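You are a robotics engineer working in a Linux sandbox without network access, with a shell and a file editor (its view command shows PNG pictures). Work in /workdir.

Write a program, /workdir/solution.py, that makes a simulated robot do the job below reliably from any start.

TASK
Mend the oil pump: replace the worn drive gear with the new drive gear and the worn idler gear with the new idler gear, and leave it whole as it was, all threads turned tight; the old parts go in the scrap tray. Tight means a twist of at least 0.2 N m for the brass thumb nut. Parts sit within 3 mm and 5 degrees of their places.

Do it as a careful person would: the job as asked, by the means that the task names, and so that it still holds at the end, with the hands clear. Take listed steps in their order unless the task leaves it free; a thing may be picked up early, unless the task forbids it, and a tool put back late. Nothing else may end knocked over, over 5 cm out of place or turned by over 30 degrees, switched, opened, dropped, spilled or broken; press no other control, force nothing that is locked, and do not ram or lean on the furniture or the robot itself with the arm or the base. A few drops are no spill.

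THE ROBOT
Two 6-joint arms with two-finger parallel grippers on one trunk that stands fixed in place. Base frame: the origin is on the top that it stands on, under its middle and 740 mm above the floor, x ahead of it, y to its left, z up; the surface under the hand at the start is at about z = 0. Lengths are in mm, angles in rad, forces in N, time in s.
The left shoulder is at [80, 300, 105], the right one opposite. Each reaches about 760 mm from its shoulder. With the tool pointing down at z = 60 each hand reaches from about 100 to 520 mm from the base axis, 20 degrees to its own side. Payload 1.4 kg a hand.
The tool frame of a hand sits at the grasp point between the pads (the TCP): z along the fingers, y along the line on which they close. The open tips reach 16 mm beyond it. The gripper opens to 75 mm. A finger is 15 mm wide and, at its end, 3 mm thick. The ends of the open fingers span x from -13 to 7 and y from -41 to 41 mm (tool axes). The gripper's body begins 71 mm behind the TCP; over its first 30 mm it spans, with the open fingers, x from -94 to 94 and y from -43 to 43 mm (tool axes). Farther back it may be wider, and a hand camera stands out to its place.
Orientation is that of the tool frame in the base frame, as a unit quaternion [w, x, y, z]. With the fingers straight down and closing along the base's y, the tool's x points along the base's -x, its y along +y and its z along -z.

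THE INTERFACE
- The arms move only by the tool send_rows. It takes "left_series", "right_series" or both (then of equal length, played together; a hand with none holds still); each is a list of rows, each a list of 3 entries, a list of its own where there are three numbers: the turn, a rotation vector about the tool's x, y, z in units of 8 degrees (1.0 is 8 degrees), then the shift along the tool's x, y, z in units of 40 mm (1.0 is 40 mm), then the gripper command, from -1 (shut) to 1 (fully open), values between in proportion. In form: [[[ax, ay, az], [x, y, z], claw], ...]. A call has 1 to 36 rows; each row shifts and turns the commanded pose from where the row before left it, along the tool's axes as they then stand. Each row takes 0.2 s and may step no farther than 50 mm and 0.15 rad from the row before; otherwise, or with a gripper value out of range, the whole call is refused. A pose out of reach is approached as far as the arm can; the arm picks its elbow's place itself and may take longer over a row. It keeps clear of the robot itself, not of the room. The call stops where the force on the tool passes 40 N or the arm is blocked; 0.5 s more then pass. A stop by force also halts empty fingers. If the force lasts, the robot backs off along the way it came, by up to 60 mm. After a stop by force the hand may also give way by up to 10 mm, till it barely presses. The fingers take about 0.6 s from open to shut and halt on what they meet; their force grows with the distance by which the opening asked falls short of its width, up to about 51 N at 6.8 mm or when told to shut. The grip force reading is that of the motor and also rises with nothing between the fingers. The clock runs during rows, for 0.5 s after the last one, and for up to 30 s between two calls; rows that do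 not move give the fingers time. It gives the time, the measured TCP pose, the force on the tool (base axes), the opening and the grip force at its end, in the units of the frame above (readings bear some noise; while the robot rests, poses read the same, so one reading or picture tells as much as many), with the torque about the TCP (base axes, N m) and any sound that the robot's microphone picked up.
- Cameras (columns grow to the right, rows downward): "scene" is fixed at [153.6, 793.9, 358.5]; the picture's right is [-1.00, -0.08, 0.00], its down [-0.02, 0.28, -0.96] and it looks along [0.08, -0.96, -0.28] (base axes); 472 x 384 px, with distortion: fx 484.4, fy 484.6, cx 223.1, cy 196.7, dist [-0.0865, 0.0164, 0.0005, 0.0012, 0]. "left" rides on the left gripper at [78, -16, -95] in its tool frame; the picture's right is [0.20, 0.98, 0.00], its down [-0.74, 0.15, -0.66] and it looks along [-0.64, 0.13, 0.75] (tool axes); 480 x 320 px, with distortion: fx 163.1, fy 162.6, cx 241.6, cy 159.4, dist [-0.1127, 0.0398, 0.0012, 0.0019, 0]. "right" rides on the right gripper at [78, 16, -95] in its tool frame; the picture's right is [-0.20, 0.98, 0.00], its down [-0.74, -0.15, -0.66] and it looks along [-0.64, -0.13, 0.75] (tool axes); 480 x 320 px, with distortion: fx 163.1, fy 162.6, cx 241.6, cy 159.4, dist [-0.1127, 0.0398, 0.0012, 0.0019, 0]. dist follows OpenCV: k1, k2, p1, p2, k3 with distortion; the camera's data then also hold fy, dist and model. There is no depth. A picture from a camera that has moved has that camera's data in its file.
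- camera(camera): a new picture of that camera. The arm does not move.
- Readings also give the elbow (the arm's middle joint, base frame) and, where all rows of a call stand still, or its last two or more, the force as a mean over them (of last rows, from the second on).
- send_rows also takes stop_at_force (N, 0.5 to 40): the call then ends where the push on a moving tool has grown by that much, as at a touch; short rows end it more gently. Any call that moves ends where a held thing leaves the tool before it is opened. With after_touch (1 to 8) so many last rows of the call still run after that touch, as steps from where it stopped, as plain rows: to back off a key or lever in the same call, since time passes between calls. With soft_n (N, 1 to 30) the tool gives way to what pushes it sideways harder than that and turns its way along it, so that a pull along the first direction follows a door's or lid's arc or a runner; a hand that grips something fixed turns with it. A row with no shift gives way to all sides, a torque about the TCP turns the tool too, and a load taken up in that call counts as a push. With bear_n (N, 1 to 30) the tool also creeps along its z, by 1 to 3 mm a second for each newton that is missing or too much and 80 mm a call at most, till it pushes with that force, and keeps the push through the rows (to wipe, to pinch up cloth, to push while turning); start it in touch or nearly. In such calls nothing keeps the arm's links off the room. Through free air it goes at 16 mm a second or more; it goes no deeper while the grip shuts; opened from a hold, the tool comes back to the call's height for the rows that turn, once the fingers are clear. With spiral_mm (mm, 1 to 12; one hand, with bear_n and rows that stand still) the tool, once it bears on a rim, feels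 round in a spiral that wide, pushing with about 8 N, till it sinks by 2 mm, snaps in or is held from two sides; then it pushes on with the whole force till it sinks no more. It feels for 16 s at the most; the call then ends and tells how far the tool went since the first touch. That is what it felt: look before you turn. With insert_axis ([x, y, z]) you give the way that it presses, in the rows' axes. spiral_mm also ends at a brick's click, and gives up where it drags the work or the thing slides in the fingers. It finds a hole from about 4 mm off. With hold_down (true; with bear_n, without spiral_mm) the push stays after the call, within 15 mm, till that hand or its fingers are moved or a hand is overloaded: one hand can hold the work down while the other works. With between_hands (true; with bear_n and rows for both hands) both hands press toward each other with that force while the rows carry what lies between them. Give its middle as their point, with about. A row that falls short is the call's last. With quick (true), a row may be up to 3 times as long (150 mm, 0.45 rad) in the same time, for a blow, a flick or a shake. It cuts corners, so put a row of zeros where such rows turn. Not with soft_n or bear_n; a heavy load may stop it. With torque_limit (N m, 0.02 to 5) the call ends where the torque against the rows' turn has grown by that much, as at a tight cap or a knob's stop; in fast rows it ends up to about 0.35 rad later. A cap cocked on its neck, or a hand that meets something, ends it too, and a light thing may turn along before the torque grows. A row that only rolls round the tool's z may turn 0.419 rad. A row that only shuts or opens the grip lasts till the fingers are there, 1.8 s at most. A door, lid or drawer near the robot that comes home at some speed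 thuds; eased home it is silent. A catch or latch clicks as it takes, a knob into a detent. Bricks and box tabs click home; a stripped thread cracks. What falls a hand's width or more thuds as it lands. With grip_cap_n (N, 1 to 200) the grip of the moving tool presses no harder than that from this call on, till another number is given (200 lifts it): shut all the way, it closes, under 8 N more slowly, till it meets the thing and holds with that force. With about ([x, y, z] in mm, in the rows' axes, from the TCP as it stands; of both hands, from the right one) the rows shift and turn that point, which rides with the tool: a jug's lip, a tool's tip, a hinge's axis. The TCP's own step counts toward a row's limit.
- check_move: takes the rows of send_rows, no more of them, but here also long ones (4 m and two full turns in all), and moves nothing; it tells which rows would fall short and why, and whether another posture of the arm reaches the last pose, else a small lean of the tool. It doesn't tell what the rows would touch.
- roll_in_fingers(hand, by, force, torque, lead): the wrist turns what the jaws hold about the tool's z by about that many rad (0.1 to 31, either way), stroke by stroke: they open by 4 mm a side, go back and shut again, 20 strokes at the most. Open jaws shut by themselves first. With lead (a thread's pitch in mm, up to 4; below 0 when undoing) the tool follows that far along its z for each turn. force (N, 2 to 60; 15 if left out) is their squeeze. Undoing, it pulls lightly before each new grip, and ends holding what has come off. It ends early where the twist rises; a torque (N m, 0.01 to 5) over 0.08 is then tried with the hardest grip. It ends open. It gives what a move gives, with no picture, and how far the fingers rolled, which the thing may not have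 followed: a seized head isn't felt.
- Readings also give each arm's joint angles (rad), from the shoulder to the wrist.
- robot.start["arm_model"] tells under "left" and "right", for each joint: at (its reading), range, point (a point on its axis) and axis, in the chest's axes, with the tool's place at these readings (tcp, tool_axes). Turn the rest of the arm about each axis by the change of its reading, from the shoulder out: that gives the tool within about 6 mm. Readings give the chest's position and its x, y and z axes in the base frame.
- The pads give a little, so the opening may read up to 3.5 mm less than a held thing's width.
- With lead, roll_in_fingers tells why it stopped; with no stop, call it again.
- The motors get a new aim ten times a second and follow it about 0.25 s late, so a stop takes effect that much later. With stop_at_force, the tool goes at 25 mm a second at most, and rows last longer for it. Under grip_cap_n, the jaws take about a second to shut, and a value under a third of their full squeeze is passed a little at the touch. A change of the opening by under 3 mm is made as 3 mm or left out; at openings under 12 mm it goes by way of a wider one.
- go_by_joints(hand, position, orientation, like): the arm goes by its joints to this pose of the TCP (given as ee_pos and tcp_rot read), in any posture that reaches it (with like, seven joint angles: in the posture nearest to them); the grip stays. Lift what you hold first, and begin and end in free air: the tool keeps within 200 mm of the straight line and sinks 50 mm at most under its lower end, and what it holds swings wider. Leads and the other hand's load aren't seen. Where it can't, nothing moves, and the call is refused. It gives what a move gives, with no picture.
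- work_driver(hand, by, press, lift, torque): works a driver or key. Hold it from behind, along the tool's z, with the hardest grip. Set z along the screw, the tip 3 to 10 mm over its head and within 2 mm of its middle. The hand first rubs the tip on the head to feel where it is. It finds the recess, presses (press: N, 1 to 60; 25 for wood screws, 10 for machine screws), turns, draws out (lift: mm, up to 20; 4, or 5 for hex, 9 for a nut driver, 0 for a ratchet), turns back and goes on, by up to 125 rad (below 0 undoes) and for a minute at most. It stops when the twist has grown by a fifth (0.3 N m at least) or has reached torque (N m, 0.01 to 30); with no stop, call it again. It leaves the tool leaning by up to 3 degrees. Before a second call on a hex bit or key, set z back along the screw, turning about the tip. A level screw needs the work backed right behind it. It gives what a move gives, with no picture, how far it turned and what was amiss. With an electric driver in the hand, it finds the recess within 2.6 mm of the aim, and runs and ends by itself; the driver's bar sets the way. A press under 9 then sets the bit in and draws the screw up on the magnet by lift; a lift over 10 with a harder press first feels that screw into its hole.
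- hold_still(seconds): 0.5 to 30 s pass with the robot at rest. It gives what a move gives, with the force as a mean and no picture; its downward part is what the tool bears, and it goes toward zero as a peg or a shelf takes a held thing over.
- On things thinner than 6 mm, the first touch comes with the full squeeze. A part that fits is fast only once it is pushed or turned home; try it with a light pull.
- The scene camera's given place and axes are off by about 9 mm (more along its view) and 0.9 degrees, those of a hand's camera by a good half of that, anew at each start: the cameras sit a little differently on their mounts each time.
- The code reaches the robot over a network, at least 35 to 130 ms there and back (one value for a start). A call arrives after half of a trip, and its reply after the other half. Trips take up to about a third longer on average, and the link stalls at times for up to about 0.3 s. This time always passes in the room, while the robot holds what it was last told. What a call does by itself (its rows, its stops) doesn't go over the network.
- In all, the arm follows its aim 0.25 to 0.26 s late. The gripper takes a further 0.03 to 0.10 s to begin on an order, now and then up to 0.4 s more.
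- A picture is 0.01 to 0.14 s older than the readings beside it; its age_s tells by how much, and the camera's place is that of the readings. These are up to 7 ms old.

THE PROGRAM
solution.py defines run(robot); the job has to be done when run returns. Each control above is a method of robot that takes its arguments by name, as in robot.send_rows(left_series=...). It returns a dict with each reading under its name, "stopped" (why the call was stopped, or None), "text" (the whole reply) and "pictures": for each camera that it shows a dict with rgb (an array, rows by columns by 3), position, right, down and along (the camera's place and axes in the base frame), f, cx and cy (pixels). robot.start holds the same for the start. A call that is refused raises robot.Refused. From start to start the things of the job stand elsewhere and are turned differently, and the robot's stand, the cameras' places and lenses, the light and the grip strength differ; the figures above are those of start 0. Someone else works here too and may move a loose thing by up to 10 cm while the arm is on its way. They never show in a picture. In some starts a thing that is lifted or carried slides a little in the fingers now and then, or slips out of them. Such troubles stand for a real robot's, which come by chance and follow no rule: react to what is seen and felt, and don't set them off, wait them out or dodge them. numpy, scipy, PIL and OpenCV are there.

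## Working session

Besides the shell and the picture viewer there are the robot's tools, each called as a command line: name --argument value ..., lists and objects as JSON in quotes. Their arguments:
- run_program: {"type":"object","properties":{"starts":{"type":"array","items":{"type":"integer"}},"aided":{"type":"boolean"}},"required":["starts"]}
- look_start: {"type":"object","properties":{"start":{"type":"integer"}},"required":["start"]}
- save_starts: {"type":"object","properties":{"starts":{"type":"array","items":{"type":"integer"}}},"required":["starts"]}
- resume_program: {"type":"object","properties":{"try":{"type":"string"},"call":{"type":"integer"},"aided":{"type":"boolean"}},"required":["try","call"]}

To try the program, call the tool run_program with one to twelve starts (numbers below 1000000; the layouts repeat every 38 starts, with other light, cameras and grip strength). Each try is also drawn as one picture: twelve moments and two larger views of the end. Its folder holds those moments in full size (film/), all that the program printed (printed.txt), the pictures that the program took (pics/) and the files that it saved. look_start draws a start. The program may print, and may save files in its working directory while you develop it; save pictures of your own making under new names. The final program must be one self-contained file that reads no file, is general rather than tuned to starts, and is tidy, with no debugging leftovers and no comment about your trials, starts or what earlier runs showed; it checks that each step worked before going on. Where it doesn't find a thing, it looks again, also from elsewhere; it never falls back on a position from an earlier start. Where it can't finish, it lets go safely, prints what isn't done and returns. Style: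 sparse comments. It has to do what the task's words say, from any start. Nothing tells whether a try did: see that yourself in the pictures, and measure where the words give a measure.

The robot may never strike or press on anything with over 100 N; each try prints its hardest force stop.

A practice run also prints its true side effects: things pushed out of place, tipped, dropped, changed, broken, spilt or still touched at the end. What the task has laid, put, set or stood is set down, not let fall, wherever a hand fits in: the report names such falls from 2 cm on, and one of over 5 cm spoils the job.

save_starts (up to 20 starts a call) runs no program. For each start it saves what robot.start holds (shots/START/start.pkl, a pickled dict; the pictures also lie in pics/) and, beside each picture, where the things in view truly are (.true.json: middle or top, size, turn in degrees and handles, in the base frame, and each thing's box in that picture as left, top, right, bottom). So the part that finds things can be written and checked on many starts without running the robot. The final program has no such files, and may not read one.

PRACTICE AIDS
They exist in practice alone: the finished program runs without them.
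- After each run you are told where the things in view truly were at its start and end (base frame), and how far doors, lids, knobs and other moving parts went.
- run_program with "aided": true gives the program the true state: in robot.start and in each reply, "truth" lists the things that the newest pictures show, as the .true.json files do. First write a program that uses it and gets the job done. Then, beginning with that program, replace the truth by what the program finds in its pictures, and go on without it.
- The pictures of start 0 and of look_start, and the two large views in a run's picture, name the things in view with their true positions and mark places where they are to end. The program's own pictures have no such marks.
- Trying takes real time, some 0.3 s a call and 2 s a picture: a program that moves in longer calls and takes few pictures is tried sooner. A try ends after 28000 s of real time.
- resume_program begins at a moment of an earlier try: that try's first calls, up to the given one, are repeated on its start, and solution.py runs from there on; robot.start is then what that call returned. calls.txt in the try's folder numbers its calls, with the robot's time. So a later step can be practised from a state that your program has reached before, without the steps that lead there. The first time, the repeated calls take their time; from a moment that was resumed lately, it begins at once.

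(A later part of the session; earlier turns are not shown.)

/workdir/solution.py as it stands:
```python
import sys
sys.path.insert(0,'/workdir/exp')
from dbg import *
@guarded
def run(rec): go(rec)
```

```bash
cd /workdir && cat src/h_finding.py src/i_handling.py
```

```text
# ---------------------------------------------------------------- keeping track of things

SURE = 0.08


class Finding(Workplace):
    """Corrects what is known by looking, and searches for what is lost."""

    def sight_pump(self, shot, *but):
        """Corrects an arm's readings by a shot of the pump."""
        fitted = [thing for thing in self.things if thing.anchor is self.survey and thing.kind not in GEARS
                  and thing not in but]
        parts = PUMP + [shape for thing in fitted for shape in placed(thing.parts, thing.local)]
        self.survey.sight(shot, parts, self.shapes("pump", *fitted))
        return shot

    def sight(self, arm, thing, doubt):
        """Corrects a thing's pose by a look at it."""
        shot = arm.look()
        if thing.anchor is self.survey or self.on_pump(thing):
            self.sight_pump(shot)
        if thing.anchor is self.survey:
            return
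        view = view_of(shot, thing.parts, self.shapes(thing))
        if len(view[1](thing.pose)) < 40:
            return
        best = -np.inf, None
        for phase in thing.phases:
            if best[0] < thing.like + 0.15:
                pose = fit_resting(thing.pose @ phase, view, doubt).pose
                best = max(best, (likeness(pose, view), pose), key=by_score)
        if best[0] < thing.like:
            self.miss(thing, f"the {thing.name} is not where it was")
        thing.set(best[1], thing.anchor)
        self.check_way_up(thing, shot)

    def check_way_up(self, thing, shot):
        thing.signs += shaft_signs(thing, thing.pose, shot, self.shapes(thing))
        if speak_against(thing.signs, 0.25):
            thing.set(thing.overturned(thing.pose), thing.anchor)
            thing.signs = thing.signs[:, ::-1]
            raise Trouble(f"the {thing.name} is the other way round")

    def sight_held(self, shot):
        """Corrects a held thing's pose in the fingers."""
        thing = self.held_by(shot.arm)
        self.must(shot.arm, True)
        view, axes = view_of(shot, thing.parts, self.shapes(thing)), np.kron(np.eye(2), shot.tool[:3, :3])
        spread = axes @ spread_of([1.2, 0.5, 0.8], [0.5, 1.2, 1.5]) @ axes.T
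        pose = fit_edges(thing.pose, [view], spread, (3, 2, 1.5, 1.5)).pose
        best = likeness(pose, view), pose
        if best[0] < thing.like + 0.3:
            for tip, phase in itertools.product((0, -0.15, 0.15), thing.phases):
                guess = slide(nudged(thing.pose @ phase, axes @ [0, 0, 0, 0, tip, 0]), view, 8)
                pose = fit_edges(guess, [view], axes @ spread_of([2, 0.7, 3], [1, 5, 3]) @ axes.T).pose
                best = max(best, (likeness(pose, view) - 0.08, pose), key=by_score)
        if best[0] > thing.like:
            thing.set(best[1], shot.arm)
        if thing.kind == "nut":
            self.check_way_up(thing, shot)

    def miss(self, thing, why):
        thing.lose()
        raise Trouble(why)

    def find(self, *wanted):
        """Looks for lost things: round where the first was last seen, if anywhere, then all over the bench."""
        last = wanted[0].place * [1, 1, 0] if wanted[0].pose[:3, 3].any() else None
        for aside in (0.0, 0.4, -0.4, 0.2):
            if last is not None and self.was_over_pump(wanted[0]):
                self.search_pump(wanted[0], last)
            if last is not None and wanted[0].lost:
                self.search(wanted, self.look_at(last, 4, 150, aside), last)
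            if any(thing.lost for thing in wanted):
                self.search(wanted, self.look_round(aside), last)
            if not any(thing.lost for thing in wanted):
                return
        raise Missing("cannot find the " + " or the ".join(thing.name for thing in wanted if thing.lost))

    def was_over_pump(self, thing):
        return norm((thing.place - self.survey.pose[:3, 3])[:2]) < 130 and thing.place[2] > 45

    def alike(self, thing):
        """The other things, not lost, that look much the same."""
        return [other for other in self.things if other.hue is thing.hue and other is not thing and not other.lost
                and (other.kind in GEARS) == (thing.kind in GEARS)]

    def taken(self, thing):
        """The bench's cells at which there is no need to look for a thing."""
        taken = self.known([shape for shape in self.shapes(self.tray) if shape[0] is not PLATE])
        return taken & ~(self.deck() & self.was_over_pump(thing)) | footprint(
            [shape for other in self.alike(thing) for shape in other.shapes if other.anchor is not self.survey])

    def promise(self, thing, shots):
        """A map of the bench that is high where the shots show something like a thing."""
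        radius, weight = {"nut": (12, 1), "cover": (40, 2)}.get(thing.kind, (14, 1))
        z, housing = self.levels() + thing.middle[2], placed(PUMP[1:], self.survey.pose)
        hue = 1 - in_all(shots, z, colour, housing) if thing.hue is grey else in_all(shots, z, thing.hue, housing)
        share = in_all(shots, z, texture, housing) * hue * ~self.taken(thing)
        return weight * (blobs(share, radius) - 0.7 * blobs(share, 2.8 * radius))

    def search(self, wanted, shots, last=None):
        """Takes a close look at each place where the shots show something like a wanted thing."""
        sought = next(thing for thing in wanted if thing.lost)
        if len(shots) < 2:
            return
        if sought is self.tray:
            return self.search_tray(shots)
        score = self.promise(sought, shots)
        score *= (np.min([arm.reach(BENCH) for arm in self.arms], 0) < 540) & (BENCH[..., 0] > -45)
        rank, finds = score * (1 - 0.5 * footprint(self.fixtures, 28)), []
        if last is not None:
            rank *= (1 - 0.6 * self.busy * ~self.deck()) / (1 + (apart(last) / 150) ** 2)
        for place in sought.misses:
            rank *= np.where(apart(place) < 20, 0.4, 1)
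        for cell in peaks(rank, 7, 40):
            missing = [thing for thing in wanted if thing.lost]
            if missing and score[cell] > 0.1 and not self.taken(missing[0])[cell]:
                sought.misses.append(BENCH[cell])
                finds += self.identify(missing, BENCH[cell] + self.levels()[cell] * UP)
                self.accept(finds, SURE)
        self.accept(finds, 0.0)

    def identify(self, wanted, place):
        """What a close look at a place may show: (likeness to spare, thing, pose, signs of its shaft)."""
        thing, shots, others, finds = wanted[0], self.look_at(place, 3), self.shapes(), []
        if len(shots) < 2:
            return finds
        for shot in shots if norm((place - self.survey.pose[:3, 3])[:2]) < 110 else ():
            self.sight_pump(shot)
        score = self.promise(thing, shots) * (apart(place) < 35)
        cell, = peaks(score, 1, 0)
        rivals = [other.place for other in self.alike(thing) if other.anchor is not self.survey]
        for tilts in thing.tilts if score[cell] > 0.05 else ():
            poses = recognise(thing, BENCH[cell] + self.levels()[cell] * UP, shots, others, tilts, rivals)
            finds += [judge(each, poses, shots, others) for each in wanted]
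            if max(row[0] for row in finds) > thing.like / 2:
                break
        return finds

    def accept(self, finds, least):
        for spare, thing, pose, signs in sorted(finds, key=lambda row: -row[0]):
            in_metal = clearance(carried(pose, thing.dots), placed(PUMP[1:], self.survey.pose)) < -7
            if spare > least and thing.lost and not self.mistaken(thing, pose) and not in_metal:
                inside = not self.tray.lost and (
                    np.abs(apply(inv(self.tray.pose) @ pose, thing.middle) - 15 * UP) < (62, 52, 25)).all()
                thing.set(pose, self.tray if inside else None)
                thing.signs, thing.misses = signs, thing.misses[:-1]

    def search_tray(self, shots):
        for pose in slabs(shots, 15, red, 150, 130)[:1]:
            self.tray.set(pose)
            for shot in self.look_at(pose[:3, 3], 1, 135):
                view = view_of(shot, TRAY, self.shapes(self.tray))
                fits = [fit_resting(pose @ upright([0, 0, 0], turn), view, 10) for turn in (0, np.pi / 2)]
                self.tray.set(max(fits, key=lambda fit: fit.support).pose)

    def search_pump(self, thing, near):
        """Looks whether a thing has come to rest in a pocket or on a stud."""
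        middle = (near + self.survey.pose[:3, 3]) / 2 + DECK * UP
        views = [view_of(self.sight_pump(shot), thing.parts, self.shapes()) for shot in self.look_at(middle, 2, 150)]
        best = thing.like + 0.1, None
        for (y, z), phase in itertools.product(thing.perches, thing.phases):
            pose = fit_edges(self.survey.pose @ frame([0, y, z]) @ phase, views, spread_of([0.7, 0.7, 4], [2, 2, 6])).pose
            if views and not self.mistaken(thing, pose):
                best = max(best, (np.mean([likeness(pose, view) for view in views]), pose), key=by_score)
        if best[1] is not None:
            thing.set(best[1], self.survey)

    def mistaken(self, thing, pose):
        """Whether a known thing that looks much the same is at that pose."""
        return any(norm((other.place - apply(pose, thing.middle)) * [1, 1, 0.8]) < 24 for other in self.alike(thing))


# ---------------------------------------------------------------- taking and putting

LEANS = (0.0, 0.2, 0.4)
ANY_LEAN = (0.0, 0.3, -0.3, 0.6, -0.6, 0.7, 0.8)


def turned_to(held, tilt):
    """The axes of a held thing once the tool leans from straight down just so far that the thing has this tilt."""
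    axes = DOWN @ held[:3, :3]
    return rot(unit(np.cross(axes[:, 2], UP) + [0, 1e-6, 0]) * (tilt_of(axes) - tilt)) @ axes


def cheapest(options):
    """The pair (cost, choice) of least cost; the choice is None if all are endless."""
    return min([(np.inf, None), *options], key=by_score)


class Handling(Finding):
    """Takes loose things up and sets them down."""

    def grasp_cost(self, thing, pose, grasp, backs=(3, 22)):
        tool = thing.tool(grasp, pose)
        if clearance(carried(tool, hand_balls(grasp.hold.width + 4)), placed(thing.parts, pose)) < 0:
            return np.inf
        tools = [shifted(thing.tool(grasp, pose, back), max(-thing.floor(pose), 0) * UP) for back in backs]
        cost = self.cost(grasp.arm, tools, grasp.hold.opening, self.shapes(thing))
        if cost < np.inf:
            cost += 4 * sum(arm is grasp.arm and norm(gap(tool, failed)[3:]) < 0.4 for arm, failed in thing.failed)
            cost += 5 * self.screened(apply(pose, thing.cloud[::4]), tool @ grasp.arm.mount)
        return cost + abs(grasp.lean) + 2 * abs(grasp.roll) + 0.4 * grasp.rise

    def grasps(self, thing, pose, arms, leans, hold, dodges=((0, 0),)):
        """The ways (cost, grasp) to take a thing at a pose, best first."""
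        found = []
        for way in itertools.product(arms, thing.turns(pose), leans):
            best = np.inf, None
            for grasp in (Grasp(*way, hold, *dodge) for dodge in dodges):
                if best[0] > 3 + abs(grasp.lean):
                    best = cheapest([best, (self.grasp_cost(thing, pose, grasp), grasp)])
            found.append(best)
        return sorted((pair for pair in found if pair[1]), key=by_score)

    def choose(self, thing, leans, hold, after):
        """The grasp that suits best, with after(arm, the thing's pose in the tool) as the cost of what follows."""
        best, tried = (np.inf, None), set()
        dodges = list(itertools.product((0, 0.35, -0.35, 0.7, -0.7) if thing.lies(thing.pose) else [0],
                                        (0, 4, 7) if thing.tilted else [0]))
        for cost, grasp in self.grasps(thing, thing.pose, self.arms, leans, hold, dodges):
            sort = grasp.arm, grasp.lean, grasp.turn * (len(thing.turns(thing.pose)) == 2)
            if sort not in tried and cost < best[0] - 0.5:
                tried.add(sort)
                best = cheapest([best, (cost + after(grasp.arm, inv(thing.tool(grasp)) @ thing.pose), grasp)])
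        return best[1]

    def close_on(self, thing, grasp):
        """Brings the open fingers round a thing, looking on the way, and shuts them."""
        arm = grasp.arm
        thing.failed.append((arm, thing.tool(grasp)))
        self.travel(arm, thing.tool(grasp, back=45))
        arm.grip(grasp.hold.opening)
        self.sight(arm, thing, 8)
        if self.grasp_cost(thing, thing.pose, grasp, [7]) == np.inf:
            raise Trouble(f"the {thing.name} needs another grasp")
        arm.relax()
        self.must(arm, arm.move(thing.tool(grasp, back=24), 8))
        self.sight(arm, thing, 4)
        for slack in np.array([1, 1.3, 1.8]) * (1.5 if thing.tilted else 1):
            arm.settle(thing.tool(grasp), (1.5 if thing.anchor is self.survey else 1.2) * slack, PINCH)
            self.sight(arm, thing, 2)
            if (np.abs(apply(inv(arm.pose) @ thing.tool(grasp), PINCH) - PINCH) < np.array([2, 3, 2.5]) * slack).all():
                break
        else:
            raise Trouble(f"cannot bring the fingers round the {thing.name}")
        self.must(arm, arm.grip(0.0))
        if abs(arm.width - grasp.hold.width + 0.5) > 3.5:
            self.miss(thing, f"the fingers did not close on the {thing.name}")
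        thing.hold, thing.failed = grasp.hold, []

    def lift(self, arm, thing, height):
        """Lifts the thing that the fingers have closed on."""
        arm.origin, anchor, held = arm.pose, thing.anchor, inv(arm.pose) @ thing.pose
        held[1, 3] -= apply(held, thing.hold.height * UP)[1]
        thing.set(arm.pose @ held, arm)
        arm.load, thing.misses = thing.weight, []
        done = arm.move(shifted(arm.pose, height * UP), 5)
        self.must(arm, True)
        if not done or anchor is self.survey and arm.pose[2, 3] - arm.origin[2, 3] < height - 9:
            self.let_go(arm, anchor, 30)
            raise Trouble(f"the {thing.name} is stuck")
        self.sight_held(arm.look())

    def take(self, thing, grasp):
        height = max(36, DECK + 8 - thing.floor(thing.pose)) if self.on_pump(thing) else 36 + 6 * thing.tilted
        self.close_on(thing, grasp)
        self.lift(grasp.arm, thing, height)
        return grasp.arm

    def fetch(self, thing, after, leans=LEANS, any_way_up=False):
        """Takes a thing up with a grasp that suits what follows. If there is none, rights it or hands it over."""
        for _ in range(7):
            if thing.lost:
                self.find(thing)
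            if thing.tilted:
                grasp = any_way_up and self.choose(thing, ANY_LEAN[:5], thing.holds[-1], after)
            else:
                grasp = self.choose(thing, leans, thing.holds[0], after)
            if grasp:
                return self.take(thing, grasp)
            standing = upright(thing.pose[:3, 3])
            helds = [inv(thing.tool(Grasp(None, 0, lean, thing.holds[0]), standing)) @ standing for lean in leans]
            self.improve(thing, [arm for arm in self.arms if any(after(arm, held) < np.inf for held in helds)], leans)
        raise Trouble(f"cannot get the {thing.name} ready")

    def improve(self, thing, takers, leans=LEANS):
        """Moves a thing to where it is better for the takers: more upright, or else turned, or nearer."""
        plans = [(LEANS, 0.0, takers), (ANY_LEAN, 0.0, self.arms)]
        if thing.tilted:
            plans = [(ANY_LEAN, stage, arms) for stage in rad(thing.stages)
                     for arms in ([takers, self.arms] if len(takers) == 1 and stage < 0.5 else [self.arms])]
        for first, stage, arms in plans:
            def then(pose):
                if stage < 0.5:
                    pose = upright(pose[:3, 3] * [1, 1, 0], yaw_of(pose))
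                ways = self.grasps(thing, pose, arms, leans[:2] if stage < 0.5 else (0.7,), thing.holds[0])
                return ways[0][0] if ways else np.inf if stage < 0.5 else 20

            def placing(arm, held):
                return self.placing(thing, arm, held, stage, [arm] + [each for each in arms if arm not in arms], then)

            grasp = self.choose(thing, first, thing.holds[-1 if stage else 0], lambda arm, held: placing(arm, held)[0])
            if grasp:
                arm = self.take(thing, grasp)
                return self.put(arm, placing(arm, thing.local)[1])
        self.miss(thing, f"cannot reach the {thing.name}")

    def placing(self, thing, arm, held, tilt, arms, then=lambda pose: 0.0):
        """The cost and the pose of the best way to set a held thing down on the bench at a tilt."""
        axes = turned_to(held, tilt)
        tool = thing.resting(np.zeros(3), axes) @ inv(held)
        if (carried(tool, hand_balls(OPEN)) @ [0, 0, 1, -1]).min() < 0:
            return np.inf, None
        (spots, space), shapes, best = self.spots(thing, arms), self.shapes(thing), (np.inf, None)
        opening = min(thing.holds[-1].opening + 12, OPEN)
        for rank, spot in enumerate(spots):
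            options = []
            for turn in np.arange(-1.8, 1.9, 0.45):
                yaw = arm.bearing(spot) + turn + np.pi / 2 - np.arctan2(*tool[1::-1, 1])
                pose = thing.resting(spot, spin(yaw) @ axes)
                cells = ((apply(pose, thing.cloud) - BENCH[0, 0])[:, :2] / CELL).round().astype(int)
                free = space[tuple(cells.clip(0, np.array(space.shape) - 1).T)].min()
                tools = [shifted(pose @ inv(held), z * UP) for z in (1, 30)]
                if free > 6:
                    options.append((self.cost(arm, tools, opening, shapes) + 20 / free + 0.2 * rank, pose))
            for cost, pose in sorted(options, key=by_score)[:4]:
                if cost < best[0] - 1:
                    best = cheapest([best, (cost + then(pose), pose)])
            if best[0] < np.inf and rank >= 2:
                break
        return best

    def park(self, arm):
        """Sets the held thing down on the bench, upright if the grasp allows, or else back where it was."""
        thing = self.held_by(arm)
        poses = (self.placing(thing, arm, thing.local, tilt, [arm])[1] for tilt in rad(thing.stages))
        self.put(arm, next((pose for pose in poses if pose is not None), arm.origin @ thing.local))

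    def put(self, arm, pose, anchor=None):
        """Sets the held thing down at a pose, feeling for what it is to stand on."""
        thing = self.held_by(arm)
        if pose is None:
            raise Trouble(f"no place to set the {thing.name} down")

        def tool(rise):
            return shifted(pose @ inv(thing.local), rise * UP)

        self.plain &= apart(pose[:3, 3]) > 6
        self.travel(arm, tool(36))
        self.sight_held(arm.look())
        self.must(arm, arm.move(tool(10), 8))
        for depth in (8, 14, 20, 26):
            self.must(arm, arm.press([tool(-depth)], 3))
            if thing.pose[2, 3] - pose[2, 3] + depth > 5:
                break
        self.let_go(arm, anchor, 40)
        if not thing.tilted:
            self.sight(arm, thing, 4)
        elif anchor is None:
            thing.lose()

    def let_go(self, arm, anchor, rise):
        thing, arm.load = self.held_by(arm), 0.0
        arm.relax()
        thing.set(thing.pose, anchor)
        arm.grip(min(thing.hold.opening + 12 * (anchor is None), OPEN))
        self.must(arm, arm.move(shifted(arm.pose, rise * UP), 6))
```

```bash
cd /workdir && cat src/j_job.py
```

```text
# ---------------------------------------------------------------- the job

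TURNING = BY_RIM._replace(opening=41.0)


class Job(Handling):
    """The steps of the repair, each tried again after a mishap."""

    TRIES = 12

    def __init__(self, robot):
        super().__init__(robot)
        self.nuts = [Thing("thumb nut", "nut", yellow, frame([0, y, NUT_SEAT])) for y in STUDS]
        self.cover = Thing("cover", "cover", grey, frame([0, 0, DECK]))
        self.worn, self.new = ([Thing(f"{state} {kind} gear", kind, hue, frame([0, y, GEAR_SEAT]))
                                for kind, y in BORES.items()] for state, hue in (("worn", rusty), ("new", grey)))
        self.worn[0].seat = self.worn[0].seat @ upright([0, 0, 0], TOOTH / 2)
        self.things += [*self.nuts, self.cover, *self.worn, *self.new]

    def steps(self):
        return ([("find the pump, the tray and the new gears", self.take_stock, None)]
                + [("unscrew a thumb nut", self.unscrew, nut) for nut in self.nuts]
                + [("take the cover off", self.uncover, self.cover)]
                + [(f"scrap the {gear.name}", self.scrap, gear) for gear in self.worn]
                + [(f"fit the {gear.name}", self.fit_gear, gear) for gear in self.new]
                + [("put the cover on", self.fit_cover, self.cover)]
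                + [("screw a thumb nut tight", self.screw_on, nut) for nut in self.nuts]
                + [("see that the pump is whole", self.inspect, None)])

    def work(self):
        steps = self.steps()
        while steps and self.attempt(*steps[0]):
            steps.pop(0)
        self.attempt("clear the hands", self.withdraw, None)
        print("Not done: " + "; ".join(step[0] for step in steps) if steps else "The pump is mended.")

    def attempt(self, title, step, thing):
        for again in range(self.TRIES):
            try:
                if again:
                    self.recover()
                step(thing)
                return True
            except Exception as trouble:  # also a refused call, or a fit that breaks down
                print(f"Trying to {title}: {trouble}")
                if isinstance(trouble, Missing):
                    break
        return False

    def recover(self):
        """Frees the working hand: it sets down what it holds, and rises."""
        arm = self.active
        if arm and self.held_by(arm):
            thing = self.held_by(arm)
            self.park(arm)
            thing.lose()
        elif arm:
            arm.grip(min(max(arm.width + 14, arm.opening), OPEN))
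            arm.move(shifted(arm.pose, max(130 - arm.pose[2, 3], 0) * UP), 10)

    def withdraw(self, _):
        self.recover()
        if self.active:
            self.cross(self.active, self.home(self.active))

    def inspect(self, _):
        for nut in self.nuts:
            if not self.seated(nut):
                self.screw_on(nut)
        self.check_down([self.cover, *self.nuts], self.look_at(self.survey.pose[:3, 3] + DECK * UP, 3, 170))

    def check_down(self, things, shots):
        """Goes on only if the shots show these things down in their places in the pump."""
        for shot in shots:
            self.sight_pump(shot, *things)
        for thing in things:
            fit = fit_edges(thing.pose, [view_of(shot, thing.parts, self.shapes(thing)) for shot in shots],
                            spread_of([1, 1, 3], 1.5))
            if fit.support < 0.4 or norm(gap(self.survey.pose @ thing.seat, fit.pose)[:3]) > 2.5:
                thing.set(fit.pose, self.survey)
                raise Trouble(f"the {thing.name} is not down in its place")

    def take_stock(self, _):
        if not self.survey:
            for arm in self.arms:
                self.must(arm, arm.move(pointing([250, arm.chain.foot[1], 160], 0, -0.1)))
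            for arm in self.arms:
                self.use(arm)
                if arm.find_mount() < 0.6:
                    print(f"The {arm.side} camera shows its fingers poorly.")
            shots = self.look_round()
            self.survey = survey_pump(self.arms, shots)
            if not self.survey:
                raise Trouble("cannot find the pump")
            for thing in (*self.nuts, self.cover, *self.worn):
                thing.set(self.survey.pose @ thing.seat, self.survey)
            self.fixtures += [shape for pose in find_leaflet(shots) for shape in placed(LEAFLET, pose)]
            self.plain = (in_all(shots, 2, texture) < 0.45) & (in_all(shots, 2, colour) < 0.5)
            self.busy = blobs(in_all(shots, 15, texture), 14)
            self.search([self.tray], shots)
            self.search(self.new, shots)
        for things in ([self.tray], self.new):
            if any(thing.lost for thing in things):
                self.find(*(thing for thing in things if thing.lost))
        self.sort_gears()

    def sort_gears(self):
        """Swaps the new gears' names if their shafts show that they were mixed up."""
        drive, idler = self.new
        long = [gear.signs[0].max() - gear.signs[1].max() for gear in self.new]
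        mixed = long[0] < max(long[1], -0.1) and self.survey not in (drive.anchor, idler.anchor)
        if mixed:
            for key in ("anchor", "local", "lost", "hold"):
                vars(drive)[key], vars(idler)[key] = vars(idler)[key], vars(drive)[key]
            drive.signs, idler.signs = np.zeros((2, 2, 2))
        return mixed

    def cleared(self, thing):
        """Whether a thing is out of the pump. If it has come to lie on the pump, it is first moved away."""
        for _ in range(4):
            if thing.lost:
                self.find(thing)
            if thing.anchor is self.survey or not self.on_pump(thing):
                return thing.anchor is not self.survey
            self.improve(thing, self.arms)
        raise Trouble(f"cannot get the {thing.name} off the pump")

    # ------------------------------------------------------------ nuts

    def strokes(self, arm, nut):
        """The widest range of headings through which an arm can turn a nut on its stud."""
        seat, shapes = self.survey.pose @ nut.seat, self.shapes(nut)
        headings = arm.bearing(seat[:3, 3]) + np.arange(-2.2, 2.3, 0.2)
        costs = [self.cost(arm, [nut.tool(Grasp(arm, heading, 0, TURNING), seat, z) for z in (1, 16)],
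                           TURNING.opening, shapes) for heading in headings]
        runs = [[heading for heading, _ in run] for fine, run in
                itertools.groupby(zip(headings, costs), lambda pair: pair[1] < 4) if fine]
        run = max(runs, key=len, default=[0.0])
        spare = max(run[-1] - run[0] - 3.6, 0) / 2
        return run[0] + spare, run[-1] - spare

    def arc(self, arm, nut, start, end, rise=0.0, rate=0.35):
        """Joint readings that roll the hand about a nut on its stud, from one heading to another."""
        path = [None]
        for share in np.linspace(0, 1, int(abs(end - start) / rate) + 2)[1:]:
            grasp = Grasp(arm, start + share * (end - start), 0, TURNING)
            path.append(arm.solve(nut.tool(grasp, back=share * rise), path[-1]))
        return path[1:]

    def regrip(self, arm, nut, start, end, closed=0.0):
        arm.relax()
        path = self.arc(arm, nut, start, end, rate=0.4)
        self.must(arm, arm.follow([TURNING.opening, *path, path[-1], closed], ease=False, quick=True))
        if abs(arm.width - TURNING.width + 0.5) > 3.5:
            raise Trouble("the fingers did not close on the nut")

    def comes_off(self, arm):
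        """A light pull on the nut in the fingers."""
        before = arm.pose
        self.must(arm, arm.press([shifted(before, 9 * UP)], 4))
        return arm.pose[2, 3] - before[2, 3] > 2.8

    def unscrew(self, nut):
        if self.cleared(nut):
            return
        ranges = {arm: self.strokes(arm, nut) for arm in self.arms}
        arm = max(self.arms, key=lambda each: np.ptp(ranges[each]) - each.reach(nut.pose[:3, 3]) / 150)
        low, high = ranges[arm]
        if high - low < 0.7:
            raise Trouble("no room to turn the nut")
        self.close_on(nut, Grasp(arm, (low + high) / 2, 0.0, TURNING))
        start, rise = (low + high) / 2, PITCH / (2 * np.pi)
        for _ in range(int(14 / rise / (high - low))):
            self.must(arm, arm.follow(self.arc(arm, nut, start, high, (high - start) * rise), quick=True))
            nut.local = shifted(nut.local, (high - start) * rise * UP)
            if nut.local[2, 3] > NUT_SEAT + 5.5 and self.comes_off(arm):
                nut.local = shifted(nut.local, 6 * UP)
                self.lift(arm, nut, 18)
                return self.park(arm)
            start = low
            nut.local[2, 3] = min(nut.local[2, 3], STUD_TOP - 1.5)
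            self.regrip(arm, nut, high, low)
        raise Trouble("the nut does not come off")

    def start_nut(self, nut):
        """Sets a nut on its stud and turns it till the thread holds. Returns the arm."""
        def after(arm, held):
            return 6 - np.ptp(self.strokes(arm, nut)) if np.ptp(self.strokes(arm, nut)) > 1.5 else np.inf

        arm = self.fetch(nut, after, (0.0,))
        low, high = self.strokes(arm, nut)

        def tool(z, heading=high, shift=0):
            yaw = yaw_of(pointing([0, 0, 0], heading) @ nut.local)
            return upright(apply(self.survey.pose, [0, nut.seat[1, 3], z]) + shift, yaw) @ inv(nut.local)

        self.travel(arm, tool(118))
        self.look_over(arm)
        arm.relax()
        for _ in range(4):
            self.must(arm, arm.move(tool(107), 8))
            self.look_over(arm)
            shift = arm.settle(tool(100), 0.7, nut.local[:3, 3])
            self.must(arm, arm.press([tool(91, high, shift)]))
            path = [arm.q]
            for heading in np.linspace(high, low, int((high - low) / 0.14) + 2)[1:]:
                path.append(arm.solve(tool(91.5, heading, shift), path[-1]))
            self.must(arm, arm.follow(path[1:], ease=False))
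            if not self.comes_off(arm):
                arm.load = 0.0
                nut.set(self.survey.pose @ frame([0, nut.seat[1, 3], STUD_TOP - 2 - PITCH * (high - low) / 6.3]), self.survey)
                arm.relax()
                return arm
            self.must(arm, arm.move(tool(107, low), 8))
        raise Trouble("the nut does not take the thread")

    def screw_on(self, nut):
        if nut.lost:
            self.find(nut)
        if nut.anchor is self.survey and self.over_seat(nut)[2, 3] < -3.5:  # only upside down does its rim sit so low
            nut.signs = np.array([[0, 2.0], [0, 2.0]])
            self.unscrew(nut)
        if nut.anchor is self.survey:
            arm = max(self.arms, key=lambda each: np.ptp(self.strokes(each, nut)))
            low, high = self.strokes(arm, nut)
            self.close_on(nut, Grasp(arm, low, 0.0, TURNING))
        else:
            arm = self.start_nut(nut)
            low, high = self.strokes(arm, nut)
        sink = PITCH * (high - low) / (2 * np.pi)
        for _ in range(int(12 / sink)):
            self.regrip(arm, nut, low, high, TURNING.width - 4.5)  # so light that the pads slip once the nut is down
            self.must(arm, arm.follow(self.arc(arm, nut, high, low, -sink, 0.25), ease=False, quick=True))
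            nut.local[2, 3] = max(nut.local[2, 3] - sink, NUT_SEAT)
            down = arm.twist > 0.13 or nut.local[2, 3] == NUT_SEAT
            if down and self.tighten(arm, nut, low, min(low + 1.5, high)):
                return
        raise Trouble("the nut does not come tight")

    def tighten(self, arm, nut, low, high):
        """Turns a nut on in small steps till the twist is well over what is asked."""
        self.regrip(arm, nut, low, high)
        twists = []
        for q in self.arc(arm, nut, high, low, rate=0.1):
            self.must(arm, arm.follow([q], ease=False))
            twists.append(arm.twist)
            if twists[-1] > 0.45 or len(twists) > 3 and min(twists[-4:]) > 0.33:
                arm.grip(TURNING.opening)
                self.must(arm, arm.move(shifted(arm.pose, 25 * UP), 8))
                nut.local = nut.seat.copy()
                return True
        return False

    # ------------------------------------------------------------ cover and gears

    def look_over(self, arm):
        self.sight_held(self.sight_pump(arm.look()))

    def over_seat(self, thing):
        """A held thing's pose from its seat."""
        return inv(self.survey.pose @ thing.seat) @ thing.pose

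    def seated(self, thing):
        """Whether a thing is in its place in the pump. Looks for it if it is lost."""
        if thing.lost:
            self.find(thing)
        return thing.anchor is self.survey and norm(self.over_seat(thing)[:3, 3]) < 2.5

    def uncover(self, cover):
        if not self.cleared(cover):
            self.park(self.fetch(cover, lambda arm, held: self.placing(cover, arm, held, 0.0, [arm])[0]))

    def scrap(self, gear):
        def placing(arm, held):
            options, shapes = [], self.shapes(gear)
            axes = turned_to(held, 0.0 if tilt_of(DOWN @ held[:3, :3]) < 0.5 else np.pi / 2)
            heading = np.arctan2(*(axes @ held[:3, :3].T)[1::-1, 1]) - np.pi / 2
            for x, y, turn in itertools.product((-30, 30), (-18, 18), (-0.8, 0, 0.8)):
                place = apply(self.tray.pose, [x, y, 4])
                pose = gear.resting(place, spin(arm.bearing(place) + turn - heading) @ axes)
                room = clearance(carried(pose, gear.dots),
                                 [shape for other in self.worn if other.anchor is self.tray for shape in other.shapes])
                wall = (np.abs(apply(inv(self.tray.pose) @ pose, gear.cloud)[:, :2]) - (62, 52)).max()
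                cost = self.cost(arm, [pose @ inv(held)], 54 if axes[2, 2] < 0.9 else 35, shapes)
                options.append((cost + (40 - room) / 5 + max(wall, 0), pose))
            return cheapest(options)

        if self.tray.lost:
            self.find(self.tray)
        if gear.lost:
            self.find(gear)
        if gear.anchor is not self.tray:
            arm = self.fetch(gear, lambda arm, held: placing(arm, held)[0], any_way_up=True)
            pose = placing(arm, gear.local)[1]
            if pose is not None:
                self.travel(arm, shifted(pose @ inv(gear.local), 80 * UP))
                self.sight(arm, self.tray, 10)
            self.put(arm, placing(arm, gear.local)[1], self.tray)

    def fit_gear(self, gear):
        """Puts a gear in tipped, so that one side of the pocket's rim guides it, with its teeth in the other's gaps."""
        out = np.array([0, np.sign(gear.seat[1, 3]), 0])
        mates = [yaw_of(other.local) for other in self.new if other.anchor is self.survey and other is not gear]
        phase = TOOTH / 2 - sum(mates)

        def tool(held, yaw, z, aside=0.0, tip=0.0):
            face = frame([0, gear.seat[1, 3], DECK + z] + aside * out, rot(np.cross(UP, out) * tip) @ spin(yaw))
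            return self.survey.pose @ face @ frame(-STUB * UP) @ inv(held)

        def best_yaw(arm, held):
            ways = [(yaw, [tool(held, yaw, 6, -4, 0.105), tool(held, yaw, -10), tool(held, yaw, -20)])
                    for yaw in phase + TOOTH * np.arange(10)]
            return min((self.cost(arm, way, BY_SHAFT.opening, self.shapes(gear)), yaw) for yaw, way in ways)

        if self.seated(gear):
            return
        arm = self.fetch(gear, lambda arm, held: best_yaw(arm, held)[0])
        if self.sort_gears():
            raise Trouble("this is the other gear")
        yaw, shift = best_yaw(arm, gear.local)[1], np.zeros(3)

        def at(*place):
            return shifted(tool(gear.local, yaw + twist, *place), shift)

        twist = 0.0
        self.travel(arm, at(55))
        self.look_over(arm)
        self.must(arm, arm.move(at(25), 10))
        arm.relax()
        self.look_over(arm)
        for twist in (0.0, 0.0, 0.08, -0.08, 0.16, -0.16, 0.3):
            shift = np.zeros(3)
            self.must(arm, arm.move(at(14, -4, 0.105), 6))
            self.look_over(arm)
            shift = arm.settle(at(6, -4, 0.105), 1.2, apply(gear.local, STUB * UP)) * [1, 1, 0.5]
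            self.must(arm, arm.press([at(-2.5, -4, 0.105)]))
            self.must(arm, arm.press([at(-3.5, 4, 0.105)], 1.5))
            self.must(arm, arm.press([at(-10, 1.5)], 1.5))
            if self.over_seat(gear)[2, 3] < 20:
                self.must(arm, arm.press([at(-31)], 3))
            arm.relax()
            if self.over_seat(gear)[2, 3] < 3:
                self.look_over(arm)
                turned = yaw_of(self.over_seat(gear))
                self.let_go(arm, self.survey, 30)
                gear.local = gear.seat @ upright([0, 0, 0], turned)
                return
            self.must(arm, arm.move(at(8), 4))
        raise Trouble(f"the {gear.name} does not go in")

    def fit_cover(self, cover):
        def tool(held, z):
            return self.survey.pose @ frame(z * UP) @ inv(held)

        def after(arm, held):
            return self.cost(arm, [tool(held, z) for z in (DECK + 3, 108)], OPEN, self.shapes(cover))

        if self.seated(cover):
            return
        arm = self.fetch(cover, after)
        self.travel(arm, tool(cover.local, 125))
        self.look_over(arm)
        arm.relax()
        for _ in range(6):
            self.must(arm, arm.move(tool(cover.local, 113), 5))
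            self.look_over(arm)
            shift = arm.settle(tool(cover.local, 106), 0.7, cover.local[:3, 3])
            self.must(arm, arm.press([shifted(tool(cover.local, 90), shift)]))
            if self.over_seat(cover)[2, 3] < 25:
                self.must(arm, arm.press([shifted(tool(cover.local, DECK - 6), shift)], 3))
            arm.relax()
            if self.over_seat(cover)[2, 3] < 8:  # the fingertips may reach the housing first
                self.let_go(arm, self.survey, 45)
                cover.local = cover.seat.copy()
                return self.check_down([cover], [arm.look()])
        raise Trouble("the cover does not go on")


def run(robot):
    Job(robot).work()
```

```bash
cd /workdir && cat exp/y_plain.py && cat tools/lg.py && cat tools/dev.py && ls runs | tail -20 && for d in runs/046_*; do echo == $d; grep -v "^\s*$" $d/printed.txt | cut -c1-150 | head -20; done
```

```text
from dbg import *
@guarded
def run(rec): go(rec)
import sys,re,glob
run=sys.argv[1];pat=sys.argv[2] if len(sys.argv)>2 else '';n=int(sys.argv[3]) if len(sys.argv)>3 else 40;skip=sys.argv[4] if len(sys.argv)>4 else '  pump #|stroke|pull False'
L=open(glob.glob(f'/workdir/runs/{run}/log.txt')[0]).read().split('\n')
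i=next((k for k,l in enumerate(L) if re.search(pat,l)),len(L))
out=[re.sub(r'np\.float64\(([^)]*)\)',r'\1',l) for l in L[i:] if not re.search(skip,l)]
for l in out[:n]: print(re.sub(r'\[ ','[',re.sub(' +',' ',l))[:210])
import sys;sys.path.insert(0,'/workdir/tools')
import vt,pickle,glob,json
from vt import sheet,load,zoom,qR,ortho,circ
for f in sorted(glob.glob('/workdir/src/*.py')): exec(compile(open(f).read(),f,'exec'))
np.set_printoptions(precision=2,suppress=True,linewidth=190)
DEG=np.array([1,1,1,57.296,57.296,57.296])
sys.path.insert(0,'/workdir/exp')
def data(run): return pickle.load(open(glob.glob(f'/workdir/runs/{run}*/data.pkl')[0] if 'start' not in run else glob.glob(f'/workdir/runs/{run}/data.pkl')[0],'rb'))
def pic_of(s):
    p=Picture(dict(s['raw'],rgb=s['rgb']),s['pose'].copy());p.hand=[(Finger if getattr(a,'__name__','')=='Finger' else a,b) for a,b in s['hand']];return p
def crop(s,centre,r=60,k=3,pts=()):
    p=pic_of(s);c=p.project(centre)
    c=np.clip(c,[r,r],p.size-r)
    return zoom(dict(rgb=p.rgb),(c[0]-r,c[1]-r,c[0]+r,c[1]+r),k,[(p.project(P),col) for P,col in pts])
class _R:
    def __init__(s,st): s.start=st
def survey(run):
    import sol
    d=data(run);old,T=pickle.load(open(glob.glob(f'/workdir/runs/{run}/arms.pkl')[0],'rb'))
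    arms={}
    for s,o in old.items():
        a=Arm.__new__(Arm);a.__dict__.update(o.__dict__);c=Chain.__new__(Chain);c.__dict__.update(o.chain.__dict__);a.chain=c;arms[s]=a
    shots=[]
    for s in d['shots']:
        a=arms[s['side']];a.q,a.width=s['q'],s['width']
        p=Shot(dict(s['raw'],rgb=s['rgb']),s['pose']).taken(a);o=arms['left' if s['side']=='right' else 'right']
        p.robot=np.vstack([a.links(a.q),o.links(o.solve(pointing([250 if o.side=='right' else 200,o.chain.foot[1],160],0,-.1)))]);shots.append(p)
    return arms,shots,{k[0]:v for k,v in T.items()}
RUNS=sorted(p.split('/')[-1] for p in glob.glob('/workdir/runs/02[89]_*'))
def ready(run):
    arms,shots,T=survey(run)
    for p in shots: p.free=p.uncovered(np.vstack([p.robot,carried(p.tool,hand_balls(p.width))]))
    S=survey_pump(list(arms.values()),shots)
    return arms,shots,T,S
def top(a,lo,hi,marks=(),k=2):
    im=np.nan_to_num((a-lo)/(hi-lo)).clip(0,1)*255
    im=np.dstack([im]*3) if im.ndim==2 else im
    im=cv2.resize(im.astype(np.uint8),None,fx=k,fy=k,interpolation=cv2.INTER_NEAREST)
    for (x,y),col in marks: cv2.circle(im,(int(((y-BENCH[0,0,1])/CELL+.5)*k),int(((x-BENCH[0,0,0])/CELL+.5)*k)),7*k,col,1)
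    return np.ascontiguousarray(im[::-1,::-1])
def overlay(s,parts,pose,others=(),r=36,k=5,both=True):
    p=pic_of(s);e=view_of(p,parts,others)[1](pose).moved(pose);px,n=e.in_picture(p);a=agreement(p,px,n)
    c=p.project(apply(pose,np.vstack([q.cloud for q,_ in parts]).mean(0)));c=np.clip(c,[r,r],p.size-r).astype(int);box=(c[0]-r,c[1]-r,c[0]+r,c[1]+r)
    d=dict(rgb=(255*(p.rgb/255.)**.7).astype(np.uint8))
    o=zoom(d,box,k,[(px[a>.3],(0,255,0)),(px[a<=.3],(255,0,0))])
    return np.hstack([zoom(d,box,k),o]) if both else o
def context(s,*skip):
    o=list(POLE)+(placed(PUMP,s['pump']) if s['pump'] is not None else [])
    for n,k,pose,lost,anc in s['things']:
        if not lost and n not in skip: o+=placed(KINDS[k].parts,pose)
    return o
043_start0
044_start70
045_start76
045_start77
045_start78
045_start81
045_start84
045_start85
045_start86
045_start88
046_start116
046_start79
046_start80
046_start82
046_start83
046_start87
046_start89
046_start90
046_start91
046_start92
== runs/046_start116
Trying to screw a thumb nut tight: the nut does not take the thread
Trying to screw a thumb nut tight: the thumb nut slipped out
The pump is mended.
sim 1250.4 calls 663 pics 113 cpu 43
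== runs/046_start79
Trying to scrap the worn idler gear: the worn idler gear slipped out
Trying to scrap the worn idler gear: cannot bring the fingers round the worn idler gear
Trying to screw a thumb nut tight: the nut does not take the thread
The pump is mended.
sim 1393.5 calls 687 pics 138 cpu 75
== runs/046_start80
Trying to unscrew a thumb nut: the thumb nut slipped out
Trying to put the cover on: the cover slipped out
Trying to put the cover on: the cover does not go on
The pump is mended.
sim 1312.7 calls 701 pics 142 cpu 66
== runs/046_start82
Trying to scrap the worn idler gear: the worn idler gear slipped out
Trying to put the cover on: the cover is not where it was
The pump is mended.
sim 1123.4 calls 578 pics 119 cpu 73
== runs/046_start83
Trying to screw a thumb nut tight: the thumb nut slipped out
The pump is mended.
sim 1019.3 calls 521 pics 108 cpu 37
== runs/046_start87
Trying to fit the new idler gear: the new idler gear slipped out
The pump is mended.
sim 1173.8 calls 611 pics 136 cpu 116
== runs/046_start89
Trying to unscrew a thumb nut: the thumb nut slipped out
Trying to screw a thumb nut tight: cannot bring the fingers round the thumb nut
Trying to screw a thumb nut tight: cannot bring the fingers round the thumb nut
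Trying to screw a thumb nut tight: the thumb nut slipped out
Trying to screw a thumb nut tight: the thumb nut is not where it was
Trying to screw a thumb nut tight: the thumb nut slipped out
The pump is mended.
sim 1631.0 calls 829 pics 174 cpu 126
== runs/046_start90
The pump is mended.
sim 935.1 calls 496 pics 97 cpu 32
== runs/046_start91
The pump is mended.
sim 941.7 calls 481 pics 96 cpu 35
== runs/046_start92
The pump is mended.
sim 923.4 calls 474 pics 96 cpu 35
```

```bash
cd /workdir && cat exp/dbg.py && cat exp/harness.py && cat tools/build.py
```

```text
"""Development only: logs the job's inner steps."""
import sol,harness,time,os,sys
from sol import *
from harness import *
def R(): return harness.REC
OUT=[]
def log(*a):
    r=R();t=r.last['time_s'] if r.last else 0
    s=f'[{r.n} {t:.0f}] '+' '.join(str(x) for x in a)
    open('log.txt','a').write(s+'\n')
def P(pose): return np.r_[pose[:3,3],np.degrees(pose[:2,2]),np.degrees(yaw_of(pose))].round(1)
def truth(thing):
    key={'nut':'nut','cover':'cover','tray':'tray'}.get(thing.kind,thing.name)
    L=[t for t in getattr(R(),'raw_truth',[]) if key in t['name'] and 'centre' in t]
    if not L: return ''
    t=min(L,key=lambda t:norm(np.array(t['centre'][:2])-thing.pose[:2,3]))
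    return f"T{t['centre'][:2]} z{t['foot_top_z'][0]} y{t['yaw']} t{t['tilt']}"
def wrap_m(cls,name,after=None,before=None):
    o=getattr(cls,name)
    def f(*a,**k):
        if before: before(*a,**k)
        t=time.time();r=o(*a,**k)
        if after: after(r,time.time()-t,*a,**k)
        return r
    setattr(cls,name,f)
STATE={}
def keep(r,t,arm):
    j=STATE.get('job');rec=R()
    import cv2
    rec.keep(STATE.get('step',''),r,q=r.q,side=arm.side,width=r.width,tool=r.tool,
             things=[(x.name,x.kind,x.pose,x.lost,type(x.anchor).__name__) for x in j.things],pump=j.survey.pose if j.survey else None)
    rec.shots[-1]['truth']=None
wrap_m(Arm,'look',keep)
LIKES=[]
ol=sol.likeness
def lk(p,v): r=ol(p,v);LIKES.append(r);return r
sol.likeness=lk
def L():
    s=' '.join(f'{x:.2f}' for x in LIKES[-4:]);LIKES.clear();return s
N=lambda:f'#{len(R().shots)-1}'
o_s=Survey.sight
def sg(s,shot,*a,**k):
    b=shot.refresh().tool.copy();r=o_s(s,shot,*a,**k)
    if STATE['job'].survey: log('  pump',N(),f'{r:.2f}',(gap(b,shot.tool)*DEG).round(1))
    return r
Survey.sight=sg
o_h=Finding.sight
def hs(j,arm,thing,doubt):
    b=thing.pose;LIKES.clear()
    try: return o_h(j,arm,thing,doubt)
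    finally:
        if thing.anchor is not j.survey: log('  sight',N(),thing.name,L(),P(thing.pose),'d',(thing.pose-b)[:3,3].round(1),truth(thing))
Finding.sight=hs
o_hh=Finding.sight_held
def hh(j,shot):
    arm=shot.arm;t=j.held_by(arm);b=t.local;LIKES.clear();o_hh(j,shot);log('  held',N(),L(),t.local[:3,3].round(1),'d',(gap(b,t.local)*DEG).round(1),'at',P(t.pose),'w',arm.width,truth(t))
Finding.sight_held=hh
o_r=sol.recognise
def rg(thing,place,shots,others,tilts,*a):
    t=time.time();r=o_r(thing,place,shots,others,tilts,*a);STATE['rec']=(place,len(tilts),f'{time.time()-t:.1f}s');return r
sol.recognise=rg
o_j=sol.judge
def jg(thing,poses,shots,others):
    LIKES.clear();r=o_j(thing,poses,shots,others)
    log('  judge',N(),thing.name,*STATE['rec'],f'spare {r[0]:.2f}',np.round(LIKES,2),apply(r[2],thing.middle).round(0),'tilt',round(np.degrees(tilt_of(r[2]))),r[3].ravel());return r
sol.judge=jg
wrap_m(Finding,'find',lambda r,t,j,*w:log(' FOUND',[(x.name,x.place.round(0),round(np.degrees(tilt_of(x.pose))),type(x.anchor).__name__,truth(x)) for x in w]))
wrap_m(Finding,'search_pump',lambda r,t,j,thing,*a:log(' search_pump',N(),thing.name,'lost' if thing.lost else P(thing.local),f'{max(LIKES or [0]):.2f}',truth(thing)),lambda *a:LIKES.clear())
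wrap_m(Job,'sort_gears',lambda r,t,j:log(' sort',r,[g.signs.ravel() for g in j.new]))
wrap_m(Handling,'choose',lambda r,t,j,thing,*a:log(' choose',thing.name,r and (r.arm.side,round(r.turn,2),r.lean,r.hold.width,r.roll,r.rise),f'{t:.1f}s'))
wrap_m(Handling,'put',before=lambda j,arm,pose,*a:log(' put',arm.side,pose is not None and (P(pose),round(np.degrees(tilt_of(pose))))))
wrap_m(Handling,'let_go',before=lambda j,arm,*a:log(' let go',P(j.held_by(arm).pose),arm.force))
wrap_m(Handling,'close_on',lambda r,t,j,thing,g:log(' closed',thing.name,g.arm.width,(apply(inv(g.arm.pose)@thing.pose,g.hold.height*UP)-PINCH).round(1)))
wrap_m(Job,'strokes',lambda r,t,j,arm,nut:log('  strokes',arm.side,np.round(r,1)))
wrap_m(Job,'comes_off',lambda r,t,j,arm:log('  pull',r,arm.pose[2,3].round(1),arm.force))
def pressed(r,t,arm,poses,*a,**k):
    j=STATE['job'];h=j.held_by(arm)
    if h and h.seat is not None and norm(j.over_seat(h)[:2,3])<20: log('   press',P(j.over_seat(h)),arm.force)
wrap_m(Arm,'press',pressed)
def sent(r,t,arm,*a,**k):
    if not r: log('   STOP',arm.side,P(arm.pose),arm.force,arm.reply[arm.side+'_torque'],extra(arm.reply)[-230:])
    elif 'heard' in arm.reply['text'] or 'sound' in arm.reply['text']: log('   SOUND',extra(arm.reply)[-200:])
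wrap_m(Arm,'send',sent)
wrap_m(Job,'tighten',lambda r,t,j,arm,nut,*a:log('  tighten',r,[e[3][arm.side+'_torque'][2] for e in R().log[-10:] if e[1]=='send_rows']))
wrap_m(Job,'regrip',before=lambda j,arm,nut,*a:log('   stroke end',arm.twist,arm.force,'grip',arm.reply[arm.side+'_grip_force'],arm.width,'z',nut.local[2,3].round(1),truth(nut)))
o_fe=sol.fit_edges
def fe(pose,views,*a,**k):
    r=o_fe(pose,views,*a,**k)
    if sys._getframe(1).f_code.co_name=='check_down': log('  inspect',f'{r.support:.2f}',r.count,(gap(pose,r.pose)*DEG).round(1))
    return r
sol.fit_edges=fe
def begin(j,title,step,thing):
    STATE['job']=j;STATE['step']=title;log('STEP',title)
    k=STATE['k']=STATE.get('k',-1)+1
    pickle.dump((R().n,j),open(f'ck_{k}.pkl','wb'))
wrap_m(Job,'attempt',before=begin)
def pr(*a):
    print(*a);log('PRINT',*a)
    if sys.exc_info()[0] and not issubclass(sys.exc_info()[0],Trouble): print(traceback.format_exc()[-900:])
sol.print=pr
def go(rec,run=None,first=0,last=99,ck=None):
    j=rec.restore(run,first if ck is None else ck) if run else Job(rec)
    STATE['job']=j;STATE['k']=first-1
    steps=j.steps()[first:last+1];j.steps=lambda:steps
    Job.__getstate__=lambda s:{k:v for k,v in s.__dict__.items() if k!='steps'}
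    t=time.process_time();j.work();print('sim',rec.last['time_s'],'calls',rec.n,'pics',len(rec.shots),'cpu',round(time.process_time()-t))
"""Development only: records calls, keeps checkpoints."""
import pickle,glob,os,json,traceback,numpy as np
np.set_printoptions(precision=2,suppress=True,linewidth=200)
DEG=np.array([1,1,1,57.296,57.296,57.296])
REC=None
def _rec(): return REC
class Rec:
    def __init__(s,robot):
        global REC
        REC=s;s.robot=robot;s.start=robot.start;s.Refused=robot.Refused;s.n=0;s.log=[];s.shots=[];s.truth={};s.last=None
        s.seen(robot.start)
    def __reduce__(s): return (_rec,())
    def seen(s,r):
        t=r.get('truth')
        if t: s.raw_truth=t
    def __getattr__(s,name):
        f=getattr(s.robot,name)
        def call(**k):
            r=f(**k);s.n+=1;s.seen(r)
            s.log.append((s.n,name,k,{a:b for a,b in r.items() if a!='pictures'}))
            if name!='camera' and 'time_s' in r: s.last=r
            return r
        return call
    def keep(s,tag,picture,**k):
        s.shots.append(dict(tag=tag,n=s.n,rgb=picture.rgb,pose=picture.pose.copy(),raw=dict(f=picture.focal[0],fy=picture.focal[1],cx=picture.centre[0],cy=picture.centre[1],dist=picture.dist),hand=list(picture.hand),truth=getattr(s,'raw_truth',None),**k))
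    def checkpoint(s,name,state):
        pickle.dump((s.n,state),open(f'ck_{name}.pkl','wb'));print('CHECKPOINT',name,'call',s.n)
    def restore(s,run,name):
        s.n,state=pickle.load(open(glob.glob(f'/workdir/runs/{run}*/ck_{name}.pkl')[0],'rb'));return state
    def save(s): pickle.dump(dict(log=s.log,shots=s.shots),open('data.pkl','wb'))
def guarded(f):
    def run(robot):
        rec=Rec(robot)
        try: f(rec)
        except Exception: print(traceback.format_exc())
        finally: rec.save()
    return run
def show(tag,a,goal=None):
    from sol import gap
    r=a.reply;h=a.side
    print(f"[{REC.n} {r['time_s']}] {tag} {h[0]}",a.pose[:3,3],'' if goal is None else gap(goal,a.pose)*DEG,'F',r[h+'_force'],r[h+'_torque'],'w',r[h+'_width'],r[h+'_grip_force'],r['stopped'] or '')
def extra(r):
    "the reply's text without the plain readings"
    return ' | '.join(l for l in r['text'].split('\n') if not l.startswith(('left_','right_','chest','time_s')))
def tr(*names):
    for t in REC.raw_truth:
        if any(n in t['name'] for n in names): print('      truth',t['name'],t.get('centre',t.get('top')),'yaw',t.get('yaw'),'tilt',t.get('tilt'),t.get('foot_top_z'))
import glob,sys
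src=''.join(open(f).read() for f in sorted(glob.glob('/workdir/src/*.py')))
open('/workdir/exp/sol.py','w').write(src)
if len(sys.argv)>1:
    if sys.argv[1]=='final': open('/workdir/solution.py','w').write(src)
    else: open('/workdir/solution.py','w').write(f"import sys\nsys.path.insert(0,'/workdir/exp')\n"+open(f'/workdir/exp/{sys.argv[1]}.py').read())
```

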